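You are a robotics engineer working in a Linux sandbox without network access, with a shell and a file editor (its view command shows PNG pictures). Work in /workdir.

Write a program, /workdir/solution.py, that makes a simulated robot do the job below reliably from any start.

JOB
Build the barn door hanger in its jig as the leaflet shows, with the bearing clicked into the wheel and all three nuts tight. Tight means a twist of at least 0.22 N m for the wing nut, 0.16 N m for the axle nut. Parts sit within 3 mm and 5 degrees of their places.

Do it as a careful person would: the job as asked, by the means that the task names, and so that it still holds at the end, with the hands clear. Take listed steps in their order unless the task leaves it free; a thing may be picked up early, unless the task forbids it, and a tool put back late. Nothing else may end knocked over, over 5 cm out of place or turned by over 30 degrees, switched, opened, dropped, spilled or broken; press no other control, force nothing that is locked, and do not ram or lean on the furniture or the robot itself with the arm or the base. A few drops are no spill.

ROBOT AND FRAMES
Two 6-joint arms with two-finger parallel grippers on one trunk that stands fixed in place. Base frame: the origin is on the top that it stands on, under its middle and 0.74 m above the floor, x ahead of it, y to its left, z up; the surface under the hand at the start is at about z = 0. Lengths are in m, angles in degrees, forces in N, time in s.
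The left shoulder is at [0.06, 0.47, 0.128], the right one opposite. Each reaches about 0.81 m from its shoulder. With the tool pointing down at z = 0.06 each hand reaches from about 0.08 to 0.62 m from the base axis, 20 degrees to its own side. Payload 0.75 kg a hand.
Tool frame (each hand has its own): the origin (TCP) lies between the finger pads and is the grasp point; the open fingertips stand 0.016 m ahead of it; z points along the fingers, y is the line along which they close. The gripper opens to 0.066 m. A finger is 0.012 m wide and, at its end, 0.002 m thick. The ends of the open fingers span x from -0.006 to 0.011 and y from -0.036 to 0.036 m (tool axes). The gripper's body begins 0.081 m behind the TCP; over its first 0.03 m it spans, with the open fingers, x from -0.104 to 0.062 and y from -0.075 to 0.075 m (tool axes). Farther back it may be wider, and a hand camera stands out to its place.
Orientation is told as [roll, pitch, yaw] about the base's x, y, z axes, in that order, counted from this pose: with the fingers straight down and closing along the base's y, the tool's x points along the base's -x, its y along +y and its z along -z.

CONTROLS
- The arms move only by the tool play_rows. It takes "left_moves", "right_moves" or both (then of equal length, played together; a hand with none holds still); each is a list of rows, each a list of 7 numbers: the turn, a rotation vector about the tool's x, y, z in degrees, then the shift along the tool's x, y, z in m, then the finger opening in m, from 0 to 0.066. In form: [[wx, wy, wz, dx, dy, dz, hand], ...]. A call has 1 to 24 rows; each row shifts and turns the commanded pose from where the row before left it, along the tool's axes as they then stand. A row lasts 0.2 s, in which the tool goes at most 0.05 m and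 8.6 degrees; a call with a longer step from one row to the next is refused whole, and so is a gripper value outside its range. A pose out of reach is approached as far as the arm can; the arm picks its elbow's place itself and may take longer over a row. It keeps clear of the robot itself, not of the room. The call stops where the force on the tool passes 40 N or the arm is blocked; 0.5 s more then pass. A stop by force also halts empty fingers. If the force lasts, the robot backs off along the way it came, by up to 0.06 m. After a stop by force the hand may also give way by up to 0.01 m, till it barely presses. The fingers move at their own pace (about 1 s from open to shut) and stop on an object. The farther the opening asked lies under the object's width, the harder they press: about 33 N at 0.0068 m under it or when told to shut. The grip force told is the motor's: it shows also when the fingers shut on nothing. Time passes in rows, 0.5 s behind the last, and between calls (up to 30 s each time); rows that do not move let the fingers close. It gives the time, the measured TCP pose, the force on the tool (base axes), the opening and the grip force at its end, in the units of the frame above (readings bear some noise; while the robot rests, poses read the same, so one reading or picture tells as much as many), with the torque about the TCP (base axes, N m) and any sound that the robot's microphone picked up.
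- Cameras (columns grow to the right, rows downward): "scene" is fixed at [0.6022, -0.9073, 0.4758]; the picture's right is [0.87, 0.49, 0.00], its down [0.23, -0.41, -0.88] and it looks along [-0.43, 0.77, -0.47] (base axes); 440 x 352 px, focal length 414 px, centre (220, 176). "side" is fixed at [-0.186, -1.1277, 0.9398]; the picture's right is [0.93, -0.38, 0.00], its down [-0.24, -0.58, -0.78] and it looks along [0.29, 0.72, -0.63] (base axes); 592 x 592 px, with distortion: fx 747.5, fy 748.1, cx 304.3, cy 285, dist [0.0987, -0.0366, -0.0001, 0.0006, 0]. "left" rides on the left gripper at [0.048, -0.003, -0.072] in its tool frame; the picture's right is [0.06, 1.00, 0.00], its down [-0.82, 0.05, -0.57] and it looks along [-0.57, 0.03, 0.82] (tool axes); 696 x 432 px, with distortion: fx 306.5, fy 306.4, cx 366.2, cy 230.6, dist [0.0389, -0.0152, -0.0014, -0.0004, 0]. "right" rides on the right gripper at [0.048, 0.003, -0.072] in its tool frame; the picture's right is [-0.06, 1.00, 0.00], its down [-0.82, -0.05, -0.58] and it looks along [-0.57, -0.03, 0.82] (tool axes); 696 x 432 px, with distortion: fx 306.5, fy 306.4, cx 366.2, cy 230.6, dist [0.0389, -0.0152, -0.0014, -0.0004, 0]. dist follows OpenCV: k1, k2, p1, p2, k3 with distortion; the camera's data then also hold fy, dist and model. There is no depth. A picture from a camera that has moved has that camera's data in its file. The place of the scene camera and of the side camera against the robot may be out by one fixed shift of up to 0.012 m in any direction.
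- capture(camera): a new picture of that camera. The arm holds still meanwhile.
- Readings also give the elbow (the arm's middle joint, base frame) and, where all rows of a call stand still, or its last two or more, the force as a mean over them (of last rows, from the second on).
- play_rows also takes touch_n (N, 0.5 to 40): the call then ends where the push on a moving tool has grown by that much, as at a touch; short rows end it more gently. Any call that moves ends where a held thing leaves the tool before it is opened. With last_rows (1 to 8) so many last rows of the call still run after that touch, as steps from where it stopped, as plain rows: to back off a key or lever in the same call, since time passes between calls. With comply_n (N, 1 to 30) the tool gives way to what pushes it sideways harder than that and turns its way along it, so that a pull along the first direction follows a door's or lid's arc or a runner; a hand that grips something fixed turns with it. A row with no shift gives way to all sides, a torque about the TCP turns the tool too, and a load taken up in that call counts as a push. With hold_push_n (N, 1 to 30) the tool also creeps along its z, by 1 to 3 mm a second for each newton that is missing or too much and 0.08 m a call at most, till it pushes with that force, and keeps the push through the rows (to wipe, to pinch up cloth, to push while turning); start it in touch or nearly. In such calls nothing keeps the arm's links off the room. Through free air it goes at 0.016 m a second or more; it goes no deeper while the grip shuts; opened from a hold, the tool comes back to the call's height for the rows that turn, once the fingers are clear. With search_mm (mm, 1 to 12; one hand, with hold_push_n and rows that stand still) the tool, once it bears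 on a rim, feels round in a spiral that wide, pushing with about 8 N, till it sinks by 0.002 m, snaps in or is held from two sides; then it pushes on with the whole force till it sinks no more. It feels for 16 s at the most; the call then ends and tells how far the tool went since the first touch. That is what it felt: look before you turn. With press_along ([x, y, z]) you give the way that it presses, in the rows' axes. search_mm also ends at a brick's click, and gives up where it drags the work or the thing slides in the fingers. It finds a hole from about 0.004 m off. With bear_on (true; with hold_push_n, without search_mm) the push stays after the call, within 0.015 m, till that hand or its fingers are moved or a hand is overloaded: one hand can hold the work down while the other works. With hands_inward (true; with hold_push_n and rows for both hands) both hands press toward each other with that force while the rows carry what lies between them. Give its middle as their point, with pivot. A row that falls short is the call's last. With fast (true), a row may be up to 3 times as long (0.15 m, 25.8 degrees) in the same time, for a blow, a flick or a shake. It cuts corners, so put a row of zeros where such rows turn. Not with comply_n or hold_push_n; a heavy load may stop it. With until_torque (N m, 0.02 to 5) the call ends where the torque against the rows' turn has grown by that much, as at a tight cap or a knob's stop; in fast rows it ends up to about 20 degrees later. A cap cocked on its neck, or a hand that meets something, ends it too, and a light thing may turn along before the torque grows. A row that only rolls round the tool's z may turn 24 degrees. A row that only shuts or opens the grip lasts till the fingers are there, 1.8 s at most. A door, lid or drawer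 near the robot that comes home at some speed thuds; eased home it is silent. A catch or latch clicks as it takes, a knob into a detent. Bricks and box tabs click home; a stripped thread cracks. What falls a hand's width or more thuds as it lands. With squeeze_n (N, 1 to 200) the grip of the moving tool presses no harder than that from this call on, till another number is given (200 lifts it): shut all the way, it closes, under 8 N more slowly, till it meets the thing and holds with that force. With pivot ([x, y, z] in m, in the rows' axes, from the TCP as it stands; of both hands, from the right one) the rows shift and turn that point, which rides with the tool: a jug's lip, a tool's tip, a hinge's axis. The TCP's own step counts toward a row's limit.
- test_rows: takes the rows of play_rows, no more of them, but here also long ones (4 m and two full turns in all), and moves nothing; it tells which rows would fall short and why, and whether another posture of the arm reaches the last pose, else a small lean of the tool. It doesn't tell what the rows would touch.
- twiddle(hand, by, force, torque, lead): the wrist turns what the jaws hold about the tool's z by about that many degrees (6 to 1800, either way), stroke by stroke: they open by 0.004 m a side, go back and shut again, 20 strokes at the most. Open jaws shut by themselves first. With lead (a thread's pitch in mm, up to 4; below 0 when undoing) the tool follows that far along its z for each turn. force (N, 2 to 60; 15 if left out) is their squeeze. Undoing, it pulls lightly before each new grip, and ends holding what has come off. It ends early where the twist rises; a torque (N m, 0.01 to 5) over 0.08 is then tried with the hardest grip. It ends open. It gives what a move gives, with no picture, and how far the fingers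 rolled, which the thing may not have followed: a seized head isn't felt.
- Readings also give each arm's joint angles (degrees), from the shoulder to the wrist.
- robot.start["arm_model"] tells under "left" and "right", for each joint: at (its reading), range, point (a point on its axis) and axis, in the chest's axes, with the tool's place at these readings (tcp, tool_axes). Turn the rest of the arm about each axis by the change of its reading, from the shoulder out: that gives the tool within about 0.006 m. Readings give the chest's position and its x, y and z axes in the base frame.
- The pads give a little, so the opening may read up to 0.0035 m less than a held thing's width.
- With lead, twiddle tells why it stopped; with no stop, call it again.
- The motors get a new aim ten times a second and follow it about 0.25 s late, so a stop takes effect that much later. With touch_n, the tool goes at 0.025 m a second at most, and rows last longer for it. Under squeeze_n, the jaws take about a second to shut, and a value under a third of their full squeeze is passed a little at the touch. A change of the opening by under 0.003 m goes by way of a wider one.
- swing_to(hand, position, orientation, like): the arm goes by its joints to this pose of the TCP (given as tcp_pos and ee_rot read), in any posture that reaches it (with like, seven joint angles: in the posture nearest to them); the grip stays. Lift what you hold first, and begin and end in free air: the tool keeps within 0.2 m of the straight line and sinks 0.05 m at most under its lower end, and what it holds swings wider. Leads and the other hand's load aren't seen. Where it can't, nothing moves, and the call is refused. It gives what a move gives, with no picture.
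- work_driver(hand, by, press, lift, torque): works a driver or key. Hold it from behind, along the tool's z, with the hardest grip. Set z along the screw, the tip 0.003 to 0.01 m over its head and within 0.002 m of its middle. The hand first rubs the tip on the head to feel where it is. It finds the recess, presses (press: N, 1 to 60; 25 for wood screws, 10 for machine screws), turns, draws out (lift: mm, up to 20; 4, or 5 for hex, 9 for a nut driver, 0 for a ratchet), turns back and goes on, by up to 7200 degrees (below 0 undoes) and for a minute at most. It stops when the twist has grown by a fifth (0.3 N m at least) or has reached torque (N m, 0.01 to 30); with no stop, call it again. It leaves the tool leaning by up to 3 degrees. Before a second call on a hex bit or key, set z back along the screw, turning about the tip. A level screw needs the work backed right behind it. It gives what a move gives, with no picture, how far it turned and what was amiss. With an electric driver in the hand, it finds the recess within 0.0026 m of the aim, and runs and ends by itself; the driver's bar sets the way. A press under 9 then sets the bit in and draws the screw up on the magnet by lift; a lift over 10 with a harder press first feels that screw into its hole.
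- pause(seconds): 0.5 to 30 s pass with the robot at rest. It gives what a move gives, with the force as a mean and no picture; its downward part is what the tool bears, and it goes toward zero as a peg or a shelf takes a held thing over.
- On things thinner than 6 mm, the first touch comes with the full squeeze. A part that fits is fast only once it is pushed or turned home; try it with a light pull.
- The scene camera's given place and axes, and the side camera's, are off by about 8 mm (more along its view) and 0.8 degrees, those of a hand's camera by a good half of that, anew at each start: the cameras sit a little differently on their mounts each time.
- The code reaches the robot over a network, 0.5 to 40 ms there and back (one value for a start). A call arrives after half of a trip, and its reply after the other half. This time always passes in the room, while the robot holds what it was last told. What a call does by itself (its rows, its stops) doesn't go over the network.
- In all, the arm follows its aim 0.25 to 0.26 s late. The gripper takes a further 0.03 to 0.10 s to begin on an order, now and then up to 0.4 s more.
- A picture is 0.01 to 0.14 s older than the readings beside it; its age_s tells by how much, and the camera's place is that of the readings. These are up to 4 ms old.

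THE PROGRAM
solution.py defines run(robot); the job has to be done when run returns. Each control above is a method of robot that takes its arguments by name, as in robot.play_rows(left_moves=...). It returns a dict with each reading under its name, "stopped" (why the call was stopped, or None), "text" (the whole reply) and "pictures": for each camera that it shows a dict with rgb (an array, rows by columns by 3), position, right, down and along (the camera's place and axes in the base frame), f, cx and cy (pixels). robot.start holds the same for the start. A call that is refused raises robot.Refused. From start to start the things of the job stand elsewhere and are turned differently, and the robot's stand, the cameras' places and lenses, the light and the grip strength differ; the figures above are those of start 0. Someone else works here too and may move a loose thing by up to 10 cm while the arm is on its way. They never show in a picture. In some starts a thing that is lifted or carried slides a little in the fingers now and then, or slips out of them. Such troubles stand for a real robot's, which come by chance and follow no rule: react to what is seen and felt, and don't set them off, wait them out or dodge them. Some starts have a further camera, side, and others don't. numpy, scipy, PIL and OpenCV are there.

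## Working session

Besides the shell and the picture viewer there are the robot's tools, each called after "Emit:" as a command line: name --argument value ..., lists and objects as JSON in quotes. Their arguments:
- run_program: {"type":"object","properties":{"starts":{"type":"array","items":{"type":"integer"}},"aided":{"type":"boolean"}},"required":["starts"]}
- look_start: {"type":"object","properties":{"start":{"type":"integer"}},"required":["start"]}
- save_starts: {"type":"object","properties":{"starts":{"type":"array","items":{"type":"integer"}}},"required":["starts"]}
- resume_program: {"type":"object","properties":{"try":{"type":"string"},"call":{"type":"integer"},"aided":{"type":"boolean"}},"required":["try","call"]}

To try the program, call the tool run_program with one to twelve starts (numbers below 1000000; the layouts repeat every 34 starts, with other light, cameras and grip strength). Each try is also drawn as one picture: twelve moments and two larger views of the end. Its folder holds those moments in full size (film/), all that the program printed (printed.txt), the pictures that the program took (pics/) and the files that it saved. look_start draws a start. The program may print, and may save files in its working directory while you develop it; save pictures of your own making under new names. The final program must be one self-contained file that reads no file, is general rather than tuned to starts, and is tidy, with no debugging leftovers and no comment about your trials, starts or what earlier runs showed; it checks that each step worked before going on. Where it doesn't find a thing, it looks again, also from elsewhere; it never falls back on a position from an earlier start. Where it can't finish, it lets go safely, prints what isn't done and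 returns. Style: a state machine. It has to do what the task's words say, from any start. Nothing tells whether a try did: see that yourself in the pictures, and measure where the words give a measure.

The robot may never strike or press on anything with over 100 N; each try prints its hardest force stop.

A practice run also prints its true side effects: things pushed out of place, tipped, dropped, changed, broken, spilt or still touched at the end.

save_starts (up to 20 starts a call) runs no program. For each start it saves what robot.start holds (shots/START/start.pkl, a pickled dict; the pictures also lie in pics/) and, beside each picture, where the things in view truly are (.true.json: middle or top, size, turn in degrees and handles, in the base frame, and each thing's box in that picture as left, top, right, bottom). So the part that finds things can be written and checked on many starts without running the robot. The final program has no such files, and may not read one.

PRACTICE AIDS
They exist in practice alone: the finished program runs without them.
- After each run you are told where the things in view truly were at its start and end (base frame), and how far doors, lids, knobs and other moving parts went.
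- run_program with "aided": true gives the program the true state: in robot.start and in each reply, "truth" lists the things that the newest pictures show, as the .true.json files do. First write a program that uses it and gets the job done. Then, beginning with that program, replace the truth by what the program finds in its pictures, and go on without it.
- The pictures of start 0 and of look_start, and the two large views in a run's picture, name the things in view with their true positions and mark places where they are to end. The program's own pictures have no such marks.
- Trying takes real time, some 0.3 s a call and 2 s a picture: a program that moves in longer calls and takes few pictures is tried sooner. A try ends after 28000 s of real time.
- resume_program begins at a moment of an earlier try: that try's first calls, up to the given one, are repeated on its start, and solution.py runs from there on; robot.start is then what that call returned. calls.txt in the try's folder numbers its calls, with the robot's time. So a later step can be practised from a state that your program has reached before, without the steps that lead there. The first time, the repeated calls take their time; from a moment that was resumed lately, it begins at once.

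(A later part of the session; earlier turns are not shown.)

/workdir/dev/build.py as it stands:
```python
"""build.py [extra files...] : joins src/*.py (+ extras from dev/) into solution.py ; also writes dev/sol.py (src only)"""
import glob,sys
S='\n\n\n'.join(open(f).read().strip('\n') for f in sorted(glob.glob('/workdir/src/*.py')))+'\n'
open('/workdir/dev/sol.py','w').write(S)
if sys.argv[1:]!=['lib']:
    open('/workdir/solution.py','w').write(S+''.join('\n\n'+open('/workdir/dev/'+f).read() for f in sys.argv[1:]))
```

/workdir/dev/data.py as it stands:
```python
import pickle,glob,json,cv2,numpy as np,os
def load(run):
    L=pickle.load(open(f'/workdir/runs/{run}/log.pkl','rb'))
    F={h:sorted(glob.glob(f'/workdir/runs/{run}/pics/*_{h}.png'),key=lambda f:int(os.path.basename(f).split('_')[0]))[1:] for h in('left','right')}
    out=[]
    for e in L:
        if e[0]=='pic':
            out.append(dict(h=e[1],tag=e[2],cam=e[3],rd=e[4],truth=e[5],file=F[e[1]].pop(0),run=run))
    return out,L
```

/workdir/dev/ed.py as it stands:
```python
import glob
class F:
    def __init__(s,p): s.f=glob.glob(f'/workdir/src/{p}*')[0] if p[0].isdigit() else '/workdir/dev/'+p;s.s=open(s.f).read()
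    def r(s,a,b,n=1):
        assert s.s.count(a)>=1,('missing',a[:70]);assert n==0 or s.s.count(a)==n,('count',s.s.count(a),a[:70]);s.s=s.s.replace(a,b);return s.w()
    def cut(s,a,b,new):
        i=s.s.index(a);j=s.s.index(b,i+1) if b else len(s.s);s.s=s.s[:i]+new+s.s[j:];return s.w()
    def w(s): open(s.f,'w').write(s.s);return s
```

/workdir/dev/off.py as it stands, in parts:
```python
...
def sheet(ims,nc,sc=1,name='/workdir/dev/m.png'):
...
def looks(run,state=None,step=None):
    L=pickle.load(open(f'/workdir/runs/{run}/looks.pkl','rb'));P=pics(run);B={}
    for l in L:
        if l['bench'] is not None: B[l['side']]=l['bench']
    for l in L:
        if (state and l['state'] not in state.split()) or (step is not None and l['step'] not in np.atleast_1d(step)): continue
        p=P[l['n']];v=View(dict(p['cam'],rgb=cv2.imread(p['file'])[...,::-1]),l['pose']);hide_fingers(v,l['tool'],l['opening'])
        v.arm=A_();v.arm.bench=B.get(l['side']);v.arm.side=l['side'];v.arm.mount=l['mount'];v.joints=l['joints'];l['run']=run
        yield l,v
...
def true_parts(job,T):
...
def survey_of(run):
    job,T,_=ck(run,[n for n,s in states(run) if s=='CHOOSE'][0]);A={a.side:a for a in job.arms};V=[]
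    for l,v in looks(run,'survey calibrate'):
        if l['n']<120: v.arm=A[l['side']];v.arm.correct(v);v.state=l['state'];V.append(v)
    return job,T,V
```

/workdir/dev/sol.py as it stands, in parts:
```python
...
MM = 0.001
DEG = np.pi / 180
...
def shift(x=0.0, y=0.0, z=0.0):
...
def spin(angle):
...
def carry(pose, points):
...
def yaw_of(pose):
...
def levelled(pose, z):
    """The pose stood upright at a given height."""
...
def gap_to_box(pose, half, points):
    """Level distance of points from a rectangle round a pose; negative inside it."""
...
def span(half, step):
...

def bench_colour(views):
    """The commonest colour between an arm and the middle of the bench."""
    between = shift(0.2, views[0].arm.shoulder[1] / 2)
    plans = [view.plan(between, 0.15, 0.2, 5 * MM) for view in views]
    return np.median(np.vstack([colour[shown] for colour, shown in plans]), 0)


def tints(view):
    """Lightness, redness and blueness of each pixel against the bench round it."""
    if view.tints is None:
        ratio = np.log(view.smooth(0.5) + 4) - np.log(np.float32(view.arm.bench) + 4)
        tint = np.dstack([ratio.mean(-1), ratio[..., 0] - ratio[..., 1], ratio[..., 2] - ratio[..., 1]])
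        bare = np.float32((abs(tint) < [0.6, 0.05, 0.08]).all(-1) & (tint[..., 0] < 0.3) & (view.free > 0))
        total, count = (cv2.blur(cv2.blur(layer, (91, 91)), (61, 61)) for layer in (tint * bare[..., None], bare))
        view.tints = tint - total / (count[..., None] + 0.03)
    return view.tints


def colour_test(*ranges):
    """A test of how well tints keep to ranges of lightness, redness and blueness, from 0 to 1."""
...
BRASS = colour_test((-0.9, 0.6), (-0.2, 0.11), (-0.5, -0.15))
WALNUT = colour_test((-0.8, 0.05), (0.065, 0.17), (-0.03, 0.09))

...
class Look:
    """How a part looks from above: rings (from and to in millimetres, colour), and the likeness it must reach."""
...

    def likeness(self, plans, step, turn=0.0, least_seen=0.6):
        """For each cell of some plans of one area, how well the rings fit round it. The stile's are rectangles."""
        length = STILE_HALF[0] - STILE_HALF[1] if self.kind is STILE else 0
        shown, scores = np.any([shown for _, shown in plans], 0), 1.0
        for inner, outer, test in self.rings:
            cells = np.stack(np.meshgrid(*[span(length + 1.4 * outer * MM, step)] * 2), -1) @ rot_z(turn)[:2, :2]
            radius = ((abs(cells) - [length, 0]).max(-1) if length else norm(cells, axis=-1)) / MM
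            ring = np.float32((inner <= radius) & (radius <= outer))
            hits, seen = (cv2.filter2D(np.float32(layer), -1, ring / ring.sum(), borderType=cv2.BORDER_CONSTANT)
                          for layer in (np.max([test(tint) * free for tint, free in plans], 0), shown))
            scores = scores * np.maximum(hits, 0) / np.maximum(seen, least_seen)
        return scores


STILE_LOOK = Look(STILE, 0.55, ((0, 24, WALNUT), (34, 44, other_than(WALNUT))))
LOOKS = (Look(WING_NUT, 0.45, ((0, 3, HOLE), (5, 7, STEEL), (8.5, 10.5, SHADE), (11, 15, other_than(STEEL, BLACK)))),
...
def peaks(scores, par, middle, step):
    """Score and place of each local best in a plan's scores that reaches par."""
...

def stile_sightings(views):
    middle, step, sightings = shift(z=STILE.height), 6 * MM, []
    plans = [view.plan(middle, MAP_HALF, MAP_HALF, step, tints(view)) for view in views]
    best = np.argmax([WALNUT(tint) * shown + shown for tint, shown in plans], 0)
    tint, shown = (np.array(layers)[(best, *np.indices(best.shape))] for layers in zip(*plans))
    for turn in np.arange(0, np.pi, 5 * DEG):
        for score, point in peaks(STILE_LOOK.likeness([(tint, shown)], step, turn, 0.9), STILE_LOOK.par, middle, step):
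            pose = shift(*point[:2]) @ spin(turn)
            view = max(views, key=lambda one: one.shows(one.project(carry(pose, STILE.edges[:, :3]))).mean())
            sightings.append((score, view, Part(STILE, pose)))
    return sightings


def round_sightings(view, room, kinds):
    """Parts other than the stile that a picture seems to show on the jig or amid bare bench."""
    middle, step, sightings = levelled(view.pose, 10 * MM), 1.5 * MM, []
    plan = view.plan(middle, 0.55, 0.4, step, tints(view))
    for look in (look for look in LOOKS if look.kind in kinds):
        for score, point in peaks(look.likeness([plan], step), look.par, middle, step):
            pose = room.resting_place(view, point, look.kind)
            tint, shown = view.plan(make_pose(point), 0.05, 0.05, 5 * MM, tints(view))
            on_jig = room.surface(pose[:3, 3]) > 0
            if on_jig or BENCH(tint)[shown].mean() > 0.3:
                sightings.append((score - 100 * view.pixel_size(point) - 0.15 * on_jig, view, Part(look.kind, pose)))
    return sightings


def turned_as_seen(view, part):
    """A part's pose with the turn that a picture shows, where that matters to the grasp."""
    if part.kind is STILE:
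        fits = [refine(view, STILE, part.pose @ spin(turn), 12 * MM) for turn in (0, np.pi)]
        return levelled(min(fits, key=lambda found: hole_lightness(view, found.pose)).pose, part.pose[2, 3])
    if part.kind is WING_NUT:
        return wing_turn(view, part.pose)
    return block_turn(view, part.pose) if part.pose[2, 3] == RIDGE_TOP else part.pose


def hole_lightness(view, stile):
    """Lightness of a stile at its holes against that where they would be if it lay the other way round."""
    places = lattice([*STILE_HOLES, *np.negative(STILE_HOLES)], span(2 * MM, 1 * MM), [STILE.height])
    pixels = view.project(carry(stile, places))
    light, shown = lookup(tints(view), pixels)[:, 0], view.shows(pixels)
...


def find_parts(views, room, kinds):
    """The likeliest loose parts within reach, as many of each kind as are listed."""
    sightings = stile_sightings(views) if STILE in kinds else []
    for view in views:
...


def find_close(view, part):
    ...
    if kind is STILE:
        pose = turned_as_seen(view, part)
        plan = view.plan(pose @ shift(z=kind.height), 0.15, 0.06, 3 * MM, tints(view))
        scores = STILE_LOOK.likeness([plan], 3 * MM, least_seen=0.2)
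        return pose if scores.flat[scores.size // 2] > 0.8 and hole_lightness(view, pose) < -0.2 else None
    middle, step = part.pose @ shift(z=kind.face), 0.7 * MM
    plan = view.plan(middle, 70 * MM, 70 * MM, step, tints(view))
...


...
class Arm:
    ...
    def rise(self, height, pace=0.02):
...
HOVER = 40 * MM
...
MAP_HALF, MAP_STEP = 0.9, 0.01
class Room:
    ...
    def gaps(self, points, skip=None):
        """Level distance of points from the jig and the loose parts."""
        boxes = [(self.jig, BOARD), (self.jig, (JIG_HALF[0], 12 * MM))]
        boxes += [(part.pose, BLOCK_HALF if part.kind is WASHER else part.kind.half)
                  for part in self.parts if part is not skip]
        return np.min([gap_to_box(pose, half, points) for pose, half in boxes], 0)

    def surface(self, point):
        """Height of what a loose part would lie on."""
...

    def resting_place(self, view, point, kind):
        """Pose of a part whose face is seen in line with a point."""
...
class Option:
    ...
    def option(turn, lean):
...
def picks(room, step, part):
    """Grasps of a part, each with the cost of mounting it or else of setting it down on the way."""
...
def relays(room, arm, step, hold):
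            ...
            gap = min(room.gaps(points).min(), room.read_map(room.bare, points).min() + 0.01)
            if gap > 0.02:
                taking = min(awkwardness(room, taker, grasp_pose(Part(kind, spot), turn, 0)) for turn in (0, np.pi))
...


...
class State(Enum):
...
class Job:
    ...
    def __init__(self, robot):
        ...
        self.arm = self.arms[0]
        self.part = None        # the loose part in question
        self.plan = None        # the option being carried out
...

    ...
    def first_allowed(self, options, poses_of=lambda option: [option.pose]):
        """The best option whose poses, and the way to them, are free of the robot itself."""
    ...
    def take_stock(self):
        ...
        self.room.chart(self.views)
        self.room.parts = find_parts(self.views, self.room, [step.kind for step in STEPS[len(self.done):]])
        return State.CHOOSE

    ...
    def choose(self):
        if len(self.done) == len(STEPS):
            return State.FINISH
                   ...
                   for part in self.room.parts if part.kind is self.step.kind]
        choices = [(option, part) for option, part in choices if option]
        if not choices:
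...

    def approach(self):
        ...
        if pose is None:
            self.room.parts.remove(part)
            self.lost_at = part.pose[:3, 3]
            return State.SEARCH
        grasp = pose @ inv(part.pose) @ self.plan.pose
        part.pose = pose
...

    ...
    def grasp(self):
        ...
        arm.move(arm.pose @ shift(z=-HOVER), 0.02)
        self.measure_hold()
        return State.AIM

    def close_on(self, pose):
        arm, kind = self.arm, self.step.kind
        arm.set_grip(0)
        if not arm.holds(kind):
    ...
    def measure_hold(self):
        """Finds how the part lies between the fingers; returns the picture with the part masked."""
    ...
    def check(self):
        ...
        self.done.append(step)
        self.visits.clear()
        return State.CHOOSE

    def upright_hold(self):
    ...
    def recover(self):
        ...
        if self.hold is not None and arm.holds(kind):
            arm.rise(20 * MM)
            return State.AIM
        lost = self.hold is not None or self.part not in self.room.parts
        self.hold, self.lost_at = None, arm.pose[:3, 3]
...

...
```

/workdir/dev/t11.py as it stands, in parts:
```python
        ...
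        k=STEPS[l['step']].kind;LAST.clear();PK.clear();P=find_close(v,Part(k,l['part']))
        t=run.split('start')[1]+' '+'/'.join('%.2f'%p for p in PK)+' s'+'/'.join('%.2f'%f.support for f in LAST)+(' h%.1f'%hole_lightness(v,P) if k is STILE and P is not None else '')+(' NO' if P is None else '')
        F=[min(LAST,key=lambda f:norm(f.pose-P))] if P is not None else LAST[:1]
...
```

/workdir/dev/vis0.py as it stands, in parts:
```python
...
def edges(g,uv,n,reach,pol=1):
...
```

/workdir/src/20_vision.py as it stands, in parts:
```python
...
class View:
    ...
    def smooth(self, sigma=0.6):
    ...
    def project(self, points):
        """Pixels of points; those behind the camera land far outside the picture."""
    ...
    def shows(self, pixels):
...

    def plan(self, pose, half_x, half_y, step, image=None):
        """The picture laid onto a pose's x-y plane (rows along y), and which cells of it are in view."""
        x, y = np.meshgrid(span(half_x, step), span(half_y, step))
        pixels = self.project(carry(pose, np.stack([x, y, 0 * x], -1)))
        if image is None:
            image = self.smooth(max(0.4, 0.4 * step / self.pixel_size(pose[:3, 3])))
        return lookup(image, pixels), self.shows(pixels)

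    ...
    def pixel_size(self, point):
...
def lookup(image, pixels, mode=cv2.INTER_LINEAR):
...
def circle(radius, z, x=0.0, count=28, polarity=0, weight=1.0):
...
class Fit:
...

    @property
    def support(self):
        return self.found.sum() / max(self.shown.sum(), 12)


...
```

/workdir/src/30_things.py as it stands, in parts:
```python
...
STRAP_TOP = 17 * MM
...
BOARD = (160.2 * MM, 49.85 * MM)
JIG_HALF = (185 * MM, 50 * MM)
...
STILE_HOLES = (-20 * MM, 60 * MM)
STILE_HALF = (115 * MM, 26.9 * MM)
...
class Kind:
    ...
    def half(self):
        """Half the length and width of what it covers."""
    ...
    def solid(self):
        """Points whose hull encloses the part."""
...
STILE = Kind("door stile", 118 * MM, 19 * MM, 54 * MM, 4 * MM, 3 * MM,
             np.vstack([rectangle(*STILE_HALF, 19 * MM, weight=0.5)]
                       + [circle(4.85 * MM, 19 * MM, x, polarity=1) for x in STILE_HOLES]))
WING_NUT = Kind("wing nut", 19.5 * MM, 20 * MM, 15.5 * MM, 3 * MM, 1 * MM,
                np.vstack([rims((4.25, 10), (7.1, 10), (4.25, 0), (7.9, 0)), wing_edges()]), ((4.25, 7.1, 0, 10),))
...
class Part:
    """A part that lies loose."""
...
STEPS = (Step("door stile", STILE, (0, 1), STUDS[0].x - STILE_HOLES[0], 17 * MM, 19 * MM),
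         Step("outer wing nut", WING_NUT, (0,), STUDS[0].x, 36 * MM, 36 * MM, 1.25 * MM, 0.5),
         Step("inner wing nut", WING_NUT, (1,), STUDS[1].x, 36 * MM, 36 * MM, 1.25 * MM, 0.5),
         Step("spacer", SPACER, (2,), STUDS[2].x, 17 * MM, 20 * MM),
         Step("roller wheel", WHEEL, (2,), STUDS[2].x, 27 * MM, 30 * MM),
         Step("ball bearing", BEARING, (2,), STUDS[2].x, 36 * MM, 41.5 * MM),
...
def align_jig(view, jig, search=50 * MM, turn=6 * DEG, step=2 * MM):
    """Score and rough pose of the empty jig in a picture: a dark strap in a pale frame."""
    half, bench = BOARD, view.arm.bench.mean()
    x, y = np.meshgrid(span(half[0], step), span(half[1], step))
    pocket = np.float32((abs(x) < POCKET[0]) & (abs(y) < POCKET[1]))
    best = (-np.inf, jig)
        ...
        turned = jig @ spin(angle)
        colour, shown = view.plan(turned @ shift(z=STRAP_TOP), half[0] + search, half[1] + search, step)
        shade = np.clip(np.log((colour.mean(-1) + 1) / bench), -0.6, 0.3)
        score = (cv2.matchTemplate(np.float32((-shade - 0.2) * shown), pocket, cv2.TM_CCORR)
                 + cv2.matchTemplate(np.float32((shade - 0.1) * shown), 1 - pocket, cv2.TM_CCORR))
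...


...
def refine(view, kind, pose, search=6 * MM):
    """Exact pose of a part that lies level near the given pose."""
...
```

View /workdir/dev/m.png

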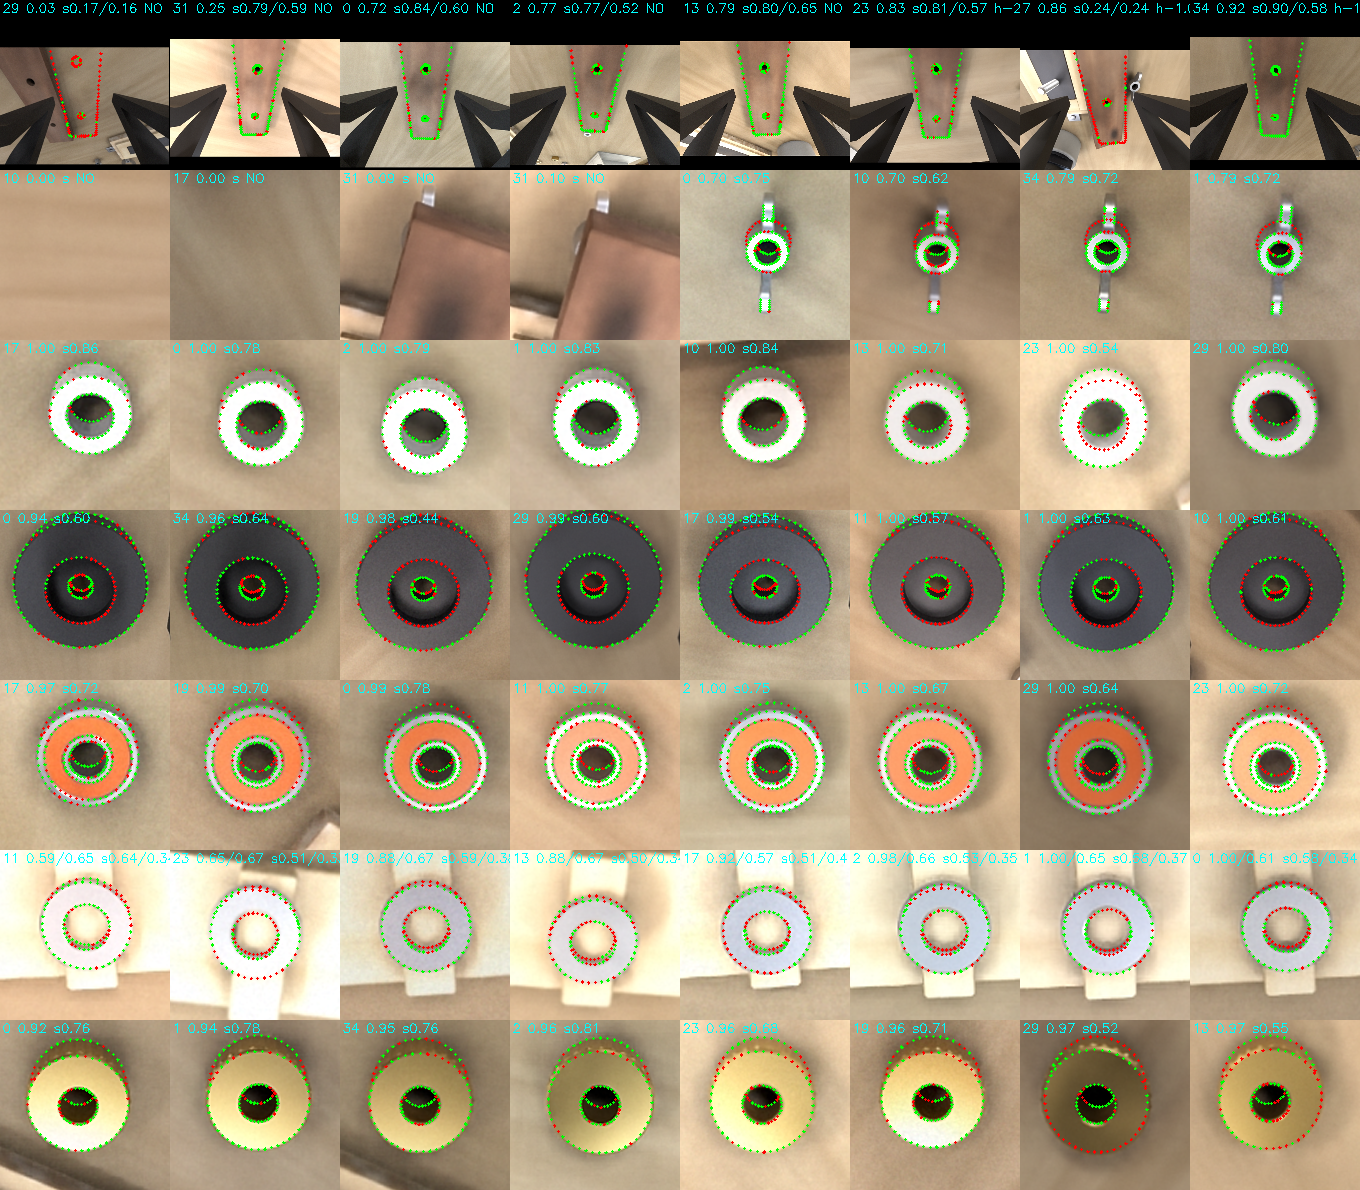

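```bash
cd /workdir/dev && cat > t12.py <<'EOF'
from off import *
ims=[]
for run in ('022_start31','021_start0','022_start13','022_start23'):
    job,T,V=survey_of(run);p=true_parts(job,T)[0]
    V=[v for v in V if v.state=='survey'];v=max(V,key=lambda o:o.shows(o.project(carry(p.pose,STILE.edges[:,:3]))).mean())
    for v,P in [(v,p.pose)]+[(v,l['part']) for l,v in looks(run,'approach',0)][:1]:
        t=tints(v);tt,s=v.plan(P@shift(z=.019),.11,.022,.002,t);print(run,v.arm.bench,*np.percentile(tt[s],[10,50,90],axis=0))
        ims+=[v.rgb[...,::-1],np.uint8(np.clip(128+np.dstack([t[...,2],0*t[...,0],t[...,1]])*700,0,255))]
sheet(ims,4,.48)
EOF
python3 t12.py
```

```text
022_start31 [222.12 193.   161.83] [-0.32  0.05  0.  ] [-0.19  0.09  0.02] [-0.1   0.12  0.05]
022_start31 [254.4  233.48 192.4 ] [-0.44  0.11  0.  ] [-0.3   0.14  0.03] [-0.19  0.19  0.06]
021_start0 [182.71 161.26 133.88] [-0.33  0.05 -0.01] [-0.18  0.09  0.02] [-0.1   0.14  0.04]
021_start0 [208.83 196.89 169.4 ] [-0.41  0.02 -0.  ] [-0.12  0.07  0.02] [-0.02  0.12  0.05]
022_start13 [211.06 181.78 144.25] [-0.28  0.04 -0.  ] [-0.14  0.09  0.02] [-0.03  0.13  0.06]
022_start13 [211.06 181.78 144.25] [-0.29  0.03  0.  ] [-0.09  0.07  0.02] [0.02 0.12 0.04]
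022_start23 [201.18 179.22 151.36] [-0.32  0.05  0.  ] [-0.17  0.09  0.02] [-0.08  0.12  0.05]
022_start23 [201.18 179.22 151.36] [-0.31  0.04 -0.  ] [-0.16  0.08  0.02] [-0.06  0.12  0.03]
```

View /workdir/dev/m.png

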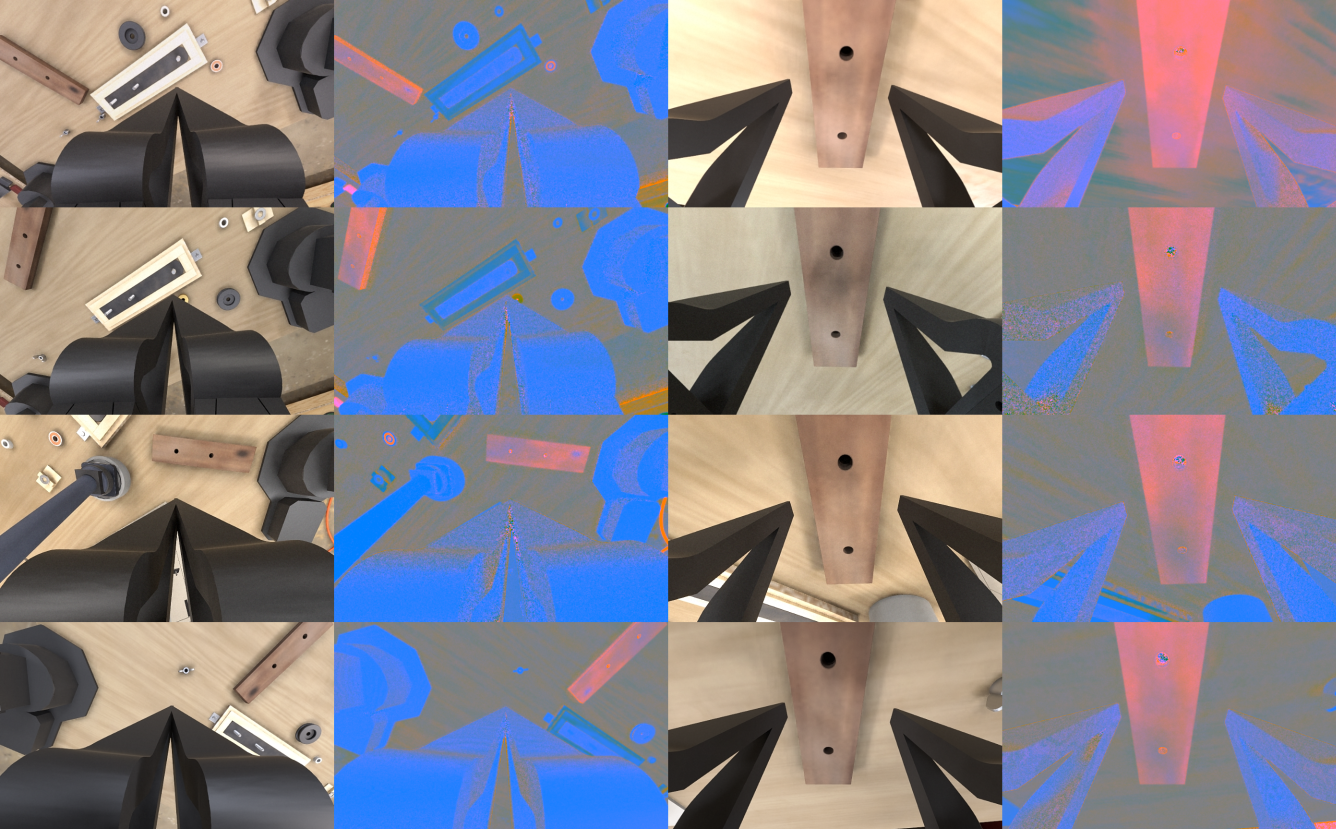

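```bash
cd /workdir/dev && cat > e3.py <<'EOF'
from ed import F
f=F('40')
f.cut('def bench_colour','        tint = np.dstack','''def bench_colour(views):
    """The commonest colour between an arm and the middle of the bench, as it would be without overexposure."""
    between = shift(0.2, views[0].arm.shoulder[1] / 2)
    plans = [view.plan(between, 0.15, 0.2, 5 * MM, view.smooth(1.5)) for view in views]
    colours = np.vstack([colour[shown] for colour, shown in plans]) + 1
    red, _, blue = np.median(colours, 0)
    dimmer = colours[(0.75 * red < colours[:, 0]) & (colours[:, 0] < min(red, 247))]
    return np.float32(np.median(dimmer / dimmer[:, 2:], 0) * blue)


def tints(view):
    """Lightness, redness and blueness of each pixel against the bench round it."""
    if view.tints is None:
        colour, bench = view.smooth(0.5), view.arm.bench
        unclipped = np.where(colour[..., 2:] > 249, 1.25 * bench.mean(), colour[..., 2:] * bench / bench[2])
        ratio = np.log(np.where(colour > 249, np.maximum(colour, unclipped), colour) + 4) - np.log(bench + 4)
''')
f.r('''    def likeness(self, plans, step, turn=0.0, least_seen=0.6):
        """For each cell of some plans of one area, how well the rings fit round it. The stile's are rectangles."""
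        length = STILE_HALF[0] - STILE_HALF[1] if self.kind is STILE else 0
        shown, scores = np.any([shown for _, shown in plans], 0), 1.0
''','''    def likeness(self, tint, shown, step, turn=0.0):
        """For each cell of a plan, how well the rings fit round it. The stile's are rectangles."""
        length, scores = STILE_HALF[0] - STILE_HALF[1] if self.kind is STILE else 0, 1.0
''')
f.r('(np.max([test(tint) * free for tint, free in plans], 0), shown))','(test(tint) * shown, shown))').r('np.maximum(seen, least_seen)','np.maximum(seen, 0.95 if length else 0.6)')
f.r('look.likeness([plan], step)','look.likeness(*plan, step)',2)
f.r('WALNUT = colour_test((-0.8, 0.05), (0.065, 0.17), (-0.03, 0.09))','WALNUT = colour_test((-0.8, 0.05), (0.06, 0.2), (-0.03, 0.09))')
f.r('Look(STILE, 0.55,','Look(STILE, 0.45,')
f.cut('def stile_sightings','def round_sightings','''def hole_contrast(view, stile):
    """How much darker than the wood round it the paler of a stile's holes is, of those in view."""
    contrasts = []
    for x in STILE_HOLES:
        hole, wood = (view.project(carry(stile, circle(radius * MM, STILE.height, x)[:, :3])) for radius in (2, 8))
        if view.shows(wood).all():
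            contrasts.append(lookup(tints(view), wood)[:, 0].mean() - lookup(tints(view), hole)[:, 0].mean())
    return min(contrasts, default=0)


def stile_sightings(views, room):
    """Long patches of its colour, pieced together from all pictures, that have the stile's holes."""
    middle, step = shift(z=STILE.height), 6 * MM
    tint, shown = map(np.array, zip(*[view.plan(middle, MAP_HALF, MAP_HALF, step, tints(view)) for view in views]))
    likeliest = np.argmax((WALNUT(tint) + 1) * shown, 0)
    plan = [layers[(likeliest, *np.indices(likeliest.shape))] for layers in (tint, shown)]
    patches = [(score, shift(*point[:2]) @ spin(turn)) for turn in np.arange(0, np.pi, 5 * DEG)
               for score, point in peaks(STILE_LOOK.likeness(*plan, step, turn), STILE_LOOK.par, middle, step)]
    sightings = []
    for score, rough in sorted(patches, key=lambda patch: -patch[0])[:4]:
        view = max(views, key=lambda one: one.shows(one.project(carry(rough, STILE.edges[:, :3]))).mean()
                   - 100 * one.pixel_size(rough[:3, 3]))
        rough = room.resting_place(view, (rough @ middle)[:3, 3], STILE) @ spin(yaw_of(rough))
        for turn in (0, np.pi):
            pose = refine(view, STILE, rough @ spin(turn), 14 * MM).pose
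            if hole_contrast(view, pose) > 0.25:
                sightings.append((score + hole_contrast(view, pose), view, Part(STILE, levelled(pose, rough[2, 3]))))
    return sightings


''')
f.cut('''    if part.kind is STILE:
        fits = [refine''','''    if part.kind is WING_NUT:
        return wing''','')
f.cut('def hole_lightness','def find_parts','')
f.r('stile_sightings(views) if','stile_sightings(views, room) if')
f.cut('''        pose = turned_as_seen(view, part)
        plan''','''    middle, step = part.pose @''','''        found = refine(view, kind, part.pose, 16 * MM)
        return levelled(found.pose, z) if found.support > 0.2 and hole_contrast(view, found.pose) > 0.35 else None
''')
v=F('20')
v.r('step, image=None):\n        """The picture laid','step, image):\n        """An image of this view laid').r('''        if image is None:
            image = self.smooth(max(0.4, 0.4 * step / self.pixel_size(pose[:3, 3])))
''','')
t=F('30')
t.r('''    half, bench = BOARD, view.arm.bench.mean()
''','').r('span(half[0], step), span(half[1], step))\n    pocket','span(BOARD[0], step), span(BOARD[1], step))\n    pocket')
t.r('''        colour, shown = view.plan(turned @ shift(z=STRAP_TOP), half[0] + search, half[1] + search, step)
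        shade = np.clip(np.log((colour.mean(-1) + 1) / bench), -0.6, 0.3)
''','''        tint, shown = view.plan(turned @ shift(z=STRAP_TOP), BOARD[0] + search, BOARD[1] + search, step, tints(view))
        shade = np.clip(tint[..., 0], -0.6, 0.3)
''')
r=F('60')
r.r('''    def surface(self''','''    def under_stile(self, part):
        """Whether the mounted stile would overhang a part or leave the fingers no room beside it."""
        points = carry(part.pose, part.kind.solid())
        return part.kind is not STILE and gap_to_box(self.jig @ shift(STEPS[0].x), STILE_HALF, points).min() < 15 * MM

    def surface(self''')
r.r('''        boxes = [(self.jig, BOARD), (self.jig, (JIG_HALF[0], 12 * MM))]
''','''        boxes = [(self.jig, BOARD), (self.jig, (JIG_HALF[0], 12 * MM))]
        boxes += [(self.jig @ shift(step.x), STILE_HALF) for step in self.mounted[:1]]
''')
r.r('            if gap > 0.02:','            if gap > 0.02 and (kind is STILE or gap_to_box(room.jig @ shift(STEPS[0].x), STILE_HALF, points).min() > 0.04):')
j=F('70')
j.r('''    @property
    def step(self):
        return STEPS[len(self.done)]
''','''    @property
    def to_do(self):
        return STEPS[len(self.done):]
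''')
j.r('''        self.part = None        #''','''        self.step = STEPS[0]    # the step whose part is being handled
        self.part = None        #''')
j.r('for step in STEPS[len(self.done):]','for step in self.to_do',0)
j.cut('''        if len(self.done) == len(STEPS):''','''        choices = [(option, part) for''','''        if not self.to_do:
            return State.FINISH
        in_the_way = [part for part in self.room.parts if not self.done and self.room.under_stile(part)][:1]
        self.step = next(step for step in self.to_do if not in_the_way or step.kind is in_the_way[0].kind)
        choices = [(self.first_allowed(picks(self.room, self.step, part),
                                       lambda option: [option.pose @ shift(z=-HOVER), option.pose]), part)
                   for part in in_the_way or self.room.parts if part.kind is self.step.kind]
''')
j.r('''        self.measure_hold()
        return State.AIM
''','''        self.measure_hold()
        return self.onward()

    def onward(self):
        return State.AIM if self.step is self.to_do[0] else State.RELAY
''')
j.r('''            arm.rise(20 * MM)
            return State.AIM
''','''            arm.rise(20 * MM)
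            return self.onward()
''')
j.r('''            self.room.parts.remove(part)
            self.lost_at = part.pose[:3, 3]
            return State.SEARCH''','''            self.room.parts.remove(part)
            self.room.phantoms.append(part)
            self.lost_at = part.pose[:3, 3]
            return State.SEARCH''')
j.r('''        self.visits.clear()
''','''        self.visits.clear()
        self.room.phantoms.clear()
''')
o=F('off.py')
o.r("    return job,T,V\n","    for a in job.arms: a.bench=bench_colour([v for v in V if v.arm is a and v.state=='survey'])\n    return job,T,V\n")
o.r("    for l in L:\n        if (state and","    if state!='survey calibrate' and run<'024':\n        for a in survey_of(run)[0].arms: B[a.side]=a.bench\n    for l in L:\n        if (state and")
F('t11.py').r('hole_lightness','hole_contrast').r('max(PK)','max(PK+[0])')
EOF
python3 e3.py; (python3 t10.py 021 022_start2 022_start3 > a.txt 2>&1 & sleep 2; python3 t10.py 022_start1 022_start7 022_start8; wait; cat a.txt); python3 t11.py 021 022 | cut -c1-420
```

```text
022_start1 8 do:0/-0 wi:2/0 wi:1/1 sp:0 ro:1 ba:2 wa:1/0 ax:1 19s
022_start10 8 do:1/-0 wi:2/-0 wi:0/-0 sp:0 ro:1 ba:0 wa:0/1 ax:0 20s
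022_start11 7 do:1/0 wi:1/1 wi:1/-0 spacer:NONE ro:2 ba:1 wa:1/-1 ax:3 19s
022_start13 7 do:1/0 wi:2/1 wi:2/4 spacer:NONE ro:1 ba:2 wa:2/-1 ax:1 20s
022_start17 8 do:3/-0 wi:1/0 wi:5/-1 sp:3 ro:1 ba:1 wa:1/-1 ax:2 20s
022_start19 8 do:3/0 wi:1/16 wi:1/1 sp:1 ro:2 ba:2 wa:1/-1 ax:2 19s
022_start7 8 do:1/0 wi:1/-0 wi:3/-0 sp:4 ro:4 ba:4 wa:5/1 ax:3 20s
022_start8 8 do:0/-0 wi:2/-1 wi:0/1 sp:1 ro:2 ba:1 wa:1/-1 ax:1 20s
021_start0 8 do:2/1 wi:0/1 wi:0/-0 sp:1 ro:1 ba:3 wa:2/-0 ax:0 19s
021_start1 8 do:1/0 wi:2/0 wi:1/1 sp:1 ro:1 ba:1 wa:1/0 ax:1 19s
021_start17 8 do:2/-0 wi:1/0 wi:3/-1 sp:2 ro:2 ba:2 wa:1/-1 ax:2 19s
021_start29 8 do:2/-0 wi:1/1 wi:3/9 sp:1 ro:0 ba:2 wa:2/-1 ax:3 20s
022_start2 8 do:2/0 wi:2/-1 wi:2/1 sp:3 ro:2 ba:3 wa:2/0 ax:3 19s
022_start23 7 do:1/-0 wi:2/0 wi:1/1 spacer:NONE ro:1 ba:1 wa:0/-86 ax:1 19s
022_start31 8 do:1/-0 wi:1/6 wi:0/0 sp:1 ro:2 ba:1 wa:0/-1 ax:4 19s
022_start34 8 do:0/0 wi:1/1 wi:1/-0 sp:1 ro:3 ba:3 wa:1/-0 ax:1 19s
door stile 20 29  s0.26 NO; 0  s0.84 h1.1; 1  s0.77 h1.4; 17  s0.69 h2.2; 17  s0.75 h1.7; 29  s0.81 h1.3; 1  s0.79 h1.3; 10  s0.75 h1.1; 11  s0.82 h1.6; 13  s0.81 h1.4; 17  s0.81 h2.1; 17  s0.79 h1.4; 19  s0.83 h1.3; 2  s0.78 h1.6; 23  s0.79 h1.6; 31  s0.79 h1.1; 34  s0.90 h1.1; 7  s0.61 h1.3; 7  s0.22 h2.0; 8  s0.82 h1.5
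wing nut 33 10 0.00 s NO; 17 0.00 s NO; 31 0.11 s NO; 31 0.13 s NO; 11 0.49 s0.66; 13 0.61 s0.73; 31 0.68 s0.65; 0 0.70 s0.75; 10 0.70 s0.62; 1 0.79 s0.72; 34 0.79 s0.72; 13 0.80 s0.71; 1 0.81 s0.64; 29 0.81 s0.59; 29 0.82 s0.61; 17 0.82 s0.65; 11 0.83 s0.71; 2 0.83 s0.69; 8 0.83 s0.69; 1 0.83 s0.65; 0 0.84 s0.62; 34 0.84 s0.67; 8 0.84 s0.59; 1 0.84 s0.57; 19 0.84 s0.71; 23 0.85 s0.75; 23 0.85 s0.74; 10 0.85 s0.68; 2
spacer 11 10 0.58 s NO; 34 0.64 s0.83; 19 0.94 s0.81; 11 0.96 s0.81; 0 0.99 s0.85; 17 0.99 s0.86; 1 1.00 s0.86; 2 1.00 s0.79; 13 1.00 s0.71; 23 1.00 s0.53; 29 1.00 s0.80
roller wheel 11 0 0.94 s0.60; 34 0.96 s0.64; 19 0.98 s0.44; 29 0.99 s0.60; 17 0.99 s0.54; 11 1.00 s0.57; 1 1.00 s0.63; 10 1.00 s0.61; 13 1.00 s0.53; 2 1.00 s0.48; 23 1.00 s0.56
ball bearing 11 11 0.76 s0.77; 23 0.88 s0.72; 13 0.95 s0.67; 1 0.97 s0.74; 17 0.97 s0.72; 10 0.97 s0.76; 0 0.99 s0.78; 19 0.99 s0.70; 2 1.00 s0.75; 29 1.00 s0.64; 34 1.00 s0.67
washer 10 11 0.36/0.18 s NO; 19 0.87/0.67 s0.59/0.38; 23 0.93/0.60 s0.53/0.41; 17 0.99/0.55 s0.54/0.46; 0 1.00/0.62 s0.58/0.34; 29 1.00/0.61 s0.48/0.31; 34 1.00/0.65 s0.48/0.25; 13 1.00/0.56 s0.56/0.36; 1 1.00/0.60 s0.58/0.36; 2 1.00/0.60 s0.58/0.37
axle nut 10 0 0.92 s0.76; 1 0.95 s0.78; 34 0.95 s0.76; 19 0.95 s0.72; 2 0.96 s0.81; 29 0.97 s0.52; 23 0.97 s0.68; 13 0.97 s0.55; 17 0.98 s0.68; 11 0.99 s0.64
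```

```bash
cd /workdir/dev && cat > e3.py <<'EOF'
from ed import F
f=F('40')
f.cut('        colour, bench = view.smooth(0.5)','        tint = np.dstack','''        ratio = np.log(unclipped(view.smooth(0.5), view.arm.bench) + 4) - np.log(view.arm.bench + 4)
''')
f.r('def tints(view):','''def unclipped(colour, bench):
    """A picture with the overexposed channels of bench and of white things restored."""
    blue = colour[..., 2:]
    guess = np.where(blue > 249, 1.25 * bench.mean(), (blue < 1.12 * bench[2]) * blue * bench / bench[2])
    return np.where(colour > 249, np.maximum(colour, guess), colour)


def tints(view):''')
EOF
python3 e3.py; (python3 t10.py 022_start2 022_start3 > a.txt 2>&1 & sleep 2; python3 t10.py 022_start11 022_start13 022_start10 022_start8; wait; cat a.txt); python3 t11.py 021 022 | cut -c1-220; cd ..; python3 dev/build.py h.py g.py
```

```text
022_start11 8 do:1/0 wi:1/1 wi:1/-0 sp:1 ro:2 ba:1 wa:2/1 ax:3 19s
022_start13 8 do:1/0 wi:2/1 wi:2/4 sp:1 ro:1 ba:2 wa:2/-1 ax:1 19s
022_start10 8 do:1/-0 wi:2/-0 wi:0/-0 sp:1 ro:1 ba:0 wa:0/1 ax:0 20s
022_start8 8 do:0/-0 wi:2/-1 wi:0/1 sp:2 ro:2 ba:0 wa:1/-1 ax:1 19s
022_start2 8 do:2/0 wi:2/-1 wi:2/1 sp:3 ro:2 ba:3 wa:2/0 ax:3 19s
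022_start23 8 do:1/-0 wi:2/0 wi:1/1 sp:0 ro:1 ba:1 wa:3/0 ax:1 19s
022_start31 8 do:1/-0 wi:0/0 wi:0/0 sp:1 ro:2 ba:1 wa:2/1 ax:4 19s
022_start34 8 do:0/0 wi:1/1 wi:1/-0 sp:1 ro:3 ba:3 wa:1/-0 ax:1 19s
door stile 20 29  s0.26 NO; 0  s0.84 h1.1; 1  s0.77 h1.4; 17  s0.69 h2.2; 17  s0.75 h1.7; 29  s0.81 h1.3; 1  s0.79 h1.3; 10  s0.75 h1.1; 11  s0.82 h1.6; 13  s0.81 h1.4; 17  s0.81 h2.1; 17  s0.79 h1.4; 19  s0.83 h1.3; 2  
wing nut 33 10 0.00 s NO; 17 0.00 s NO; 31 0.11 s NO; 31 0.13 s NO; 10 0.70 s0.62; 0 0.70 s0.75; 34 0.79 s0.72; 1 0.79 s0.72; 1 0.81 s0.64; 29 0.81 s0.59; 29 0.82 s0.61; 17 0.82 s0.65; 11 0.83 s0.70; 11 0.83 s0.71; 31 0.
spacer 11 17 1.00 s0.86; 0 1.00 s0.78; 2 1.00 s0.79; 1 1.00 s0.83; 13 1.00 s0.71; 10 1.00 s0.84; 23 1.00 s0.54; 29 1.00 s0.80; 11 1.00 s0.79; 19 1.00 s0.79; 34 1.00 s0.79
roller wheel 11 0 0.94 s0.60; 34 0.96 s0.64; 19 0.98 s0.44; 29 0.99 s0.60; 17 0.99 s0.54; 11 1.00 s0.57; 1 1.00 s0.63; 10 1.00 s0.61; 13 1.00 s0.53; 2 1.00 s0.48; 23 1.00 s0.56
ball bearing 11 17 0.97 s0.72; 19 0.99 s0.70; 0 0.99 s0.78; 11 1.00 s0.77; 2 1.00 s0.75; 13 1.00 s0.67; 29 1.00 s0.64; 1 1.00 s0.74; 23 1.00 s0.72; 10 1.00 s0.76; 34 1.00 s0.67
washer 10 11 0.58/0.65 s0.64/0.34; 23 0.64/0.68 s0.51/0.33; 19 0.87/0.67 s0.59/0.38; 13 0.88/0.68 s0.50/0.34; 17 0.92/0.57 s0.51/0.41; 2 0.98/0.66 s0.53/0.35; 1 1.00/0.65 s0.58/0.37; 0 1.00/0.62 s0.58/0.34; 29 1.00/0.66 
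axle nut 10 0 0.93 s0.76; 1 0.95 s0.78; 34 0.95 s0.76; 2 0.96 s0.81; 23 0.96 s0.68; 19 0.96 s0.71; 29 0.97 s0.52; 13 0.97 s0.55; 17 0.98 s0.68; 11 0.99 s0.64
```

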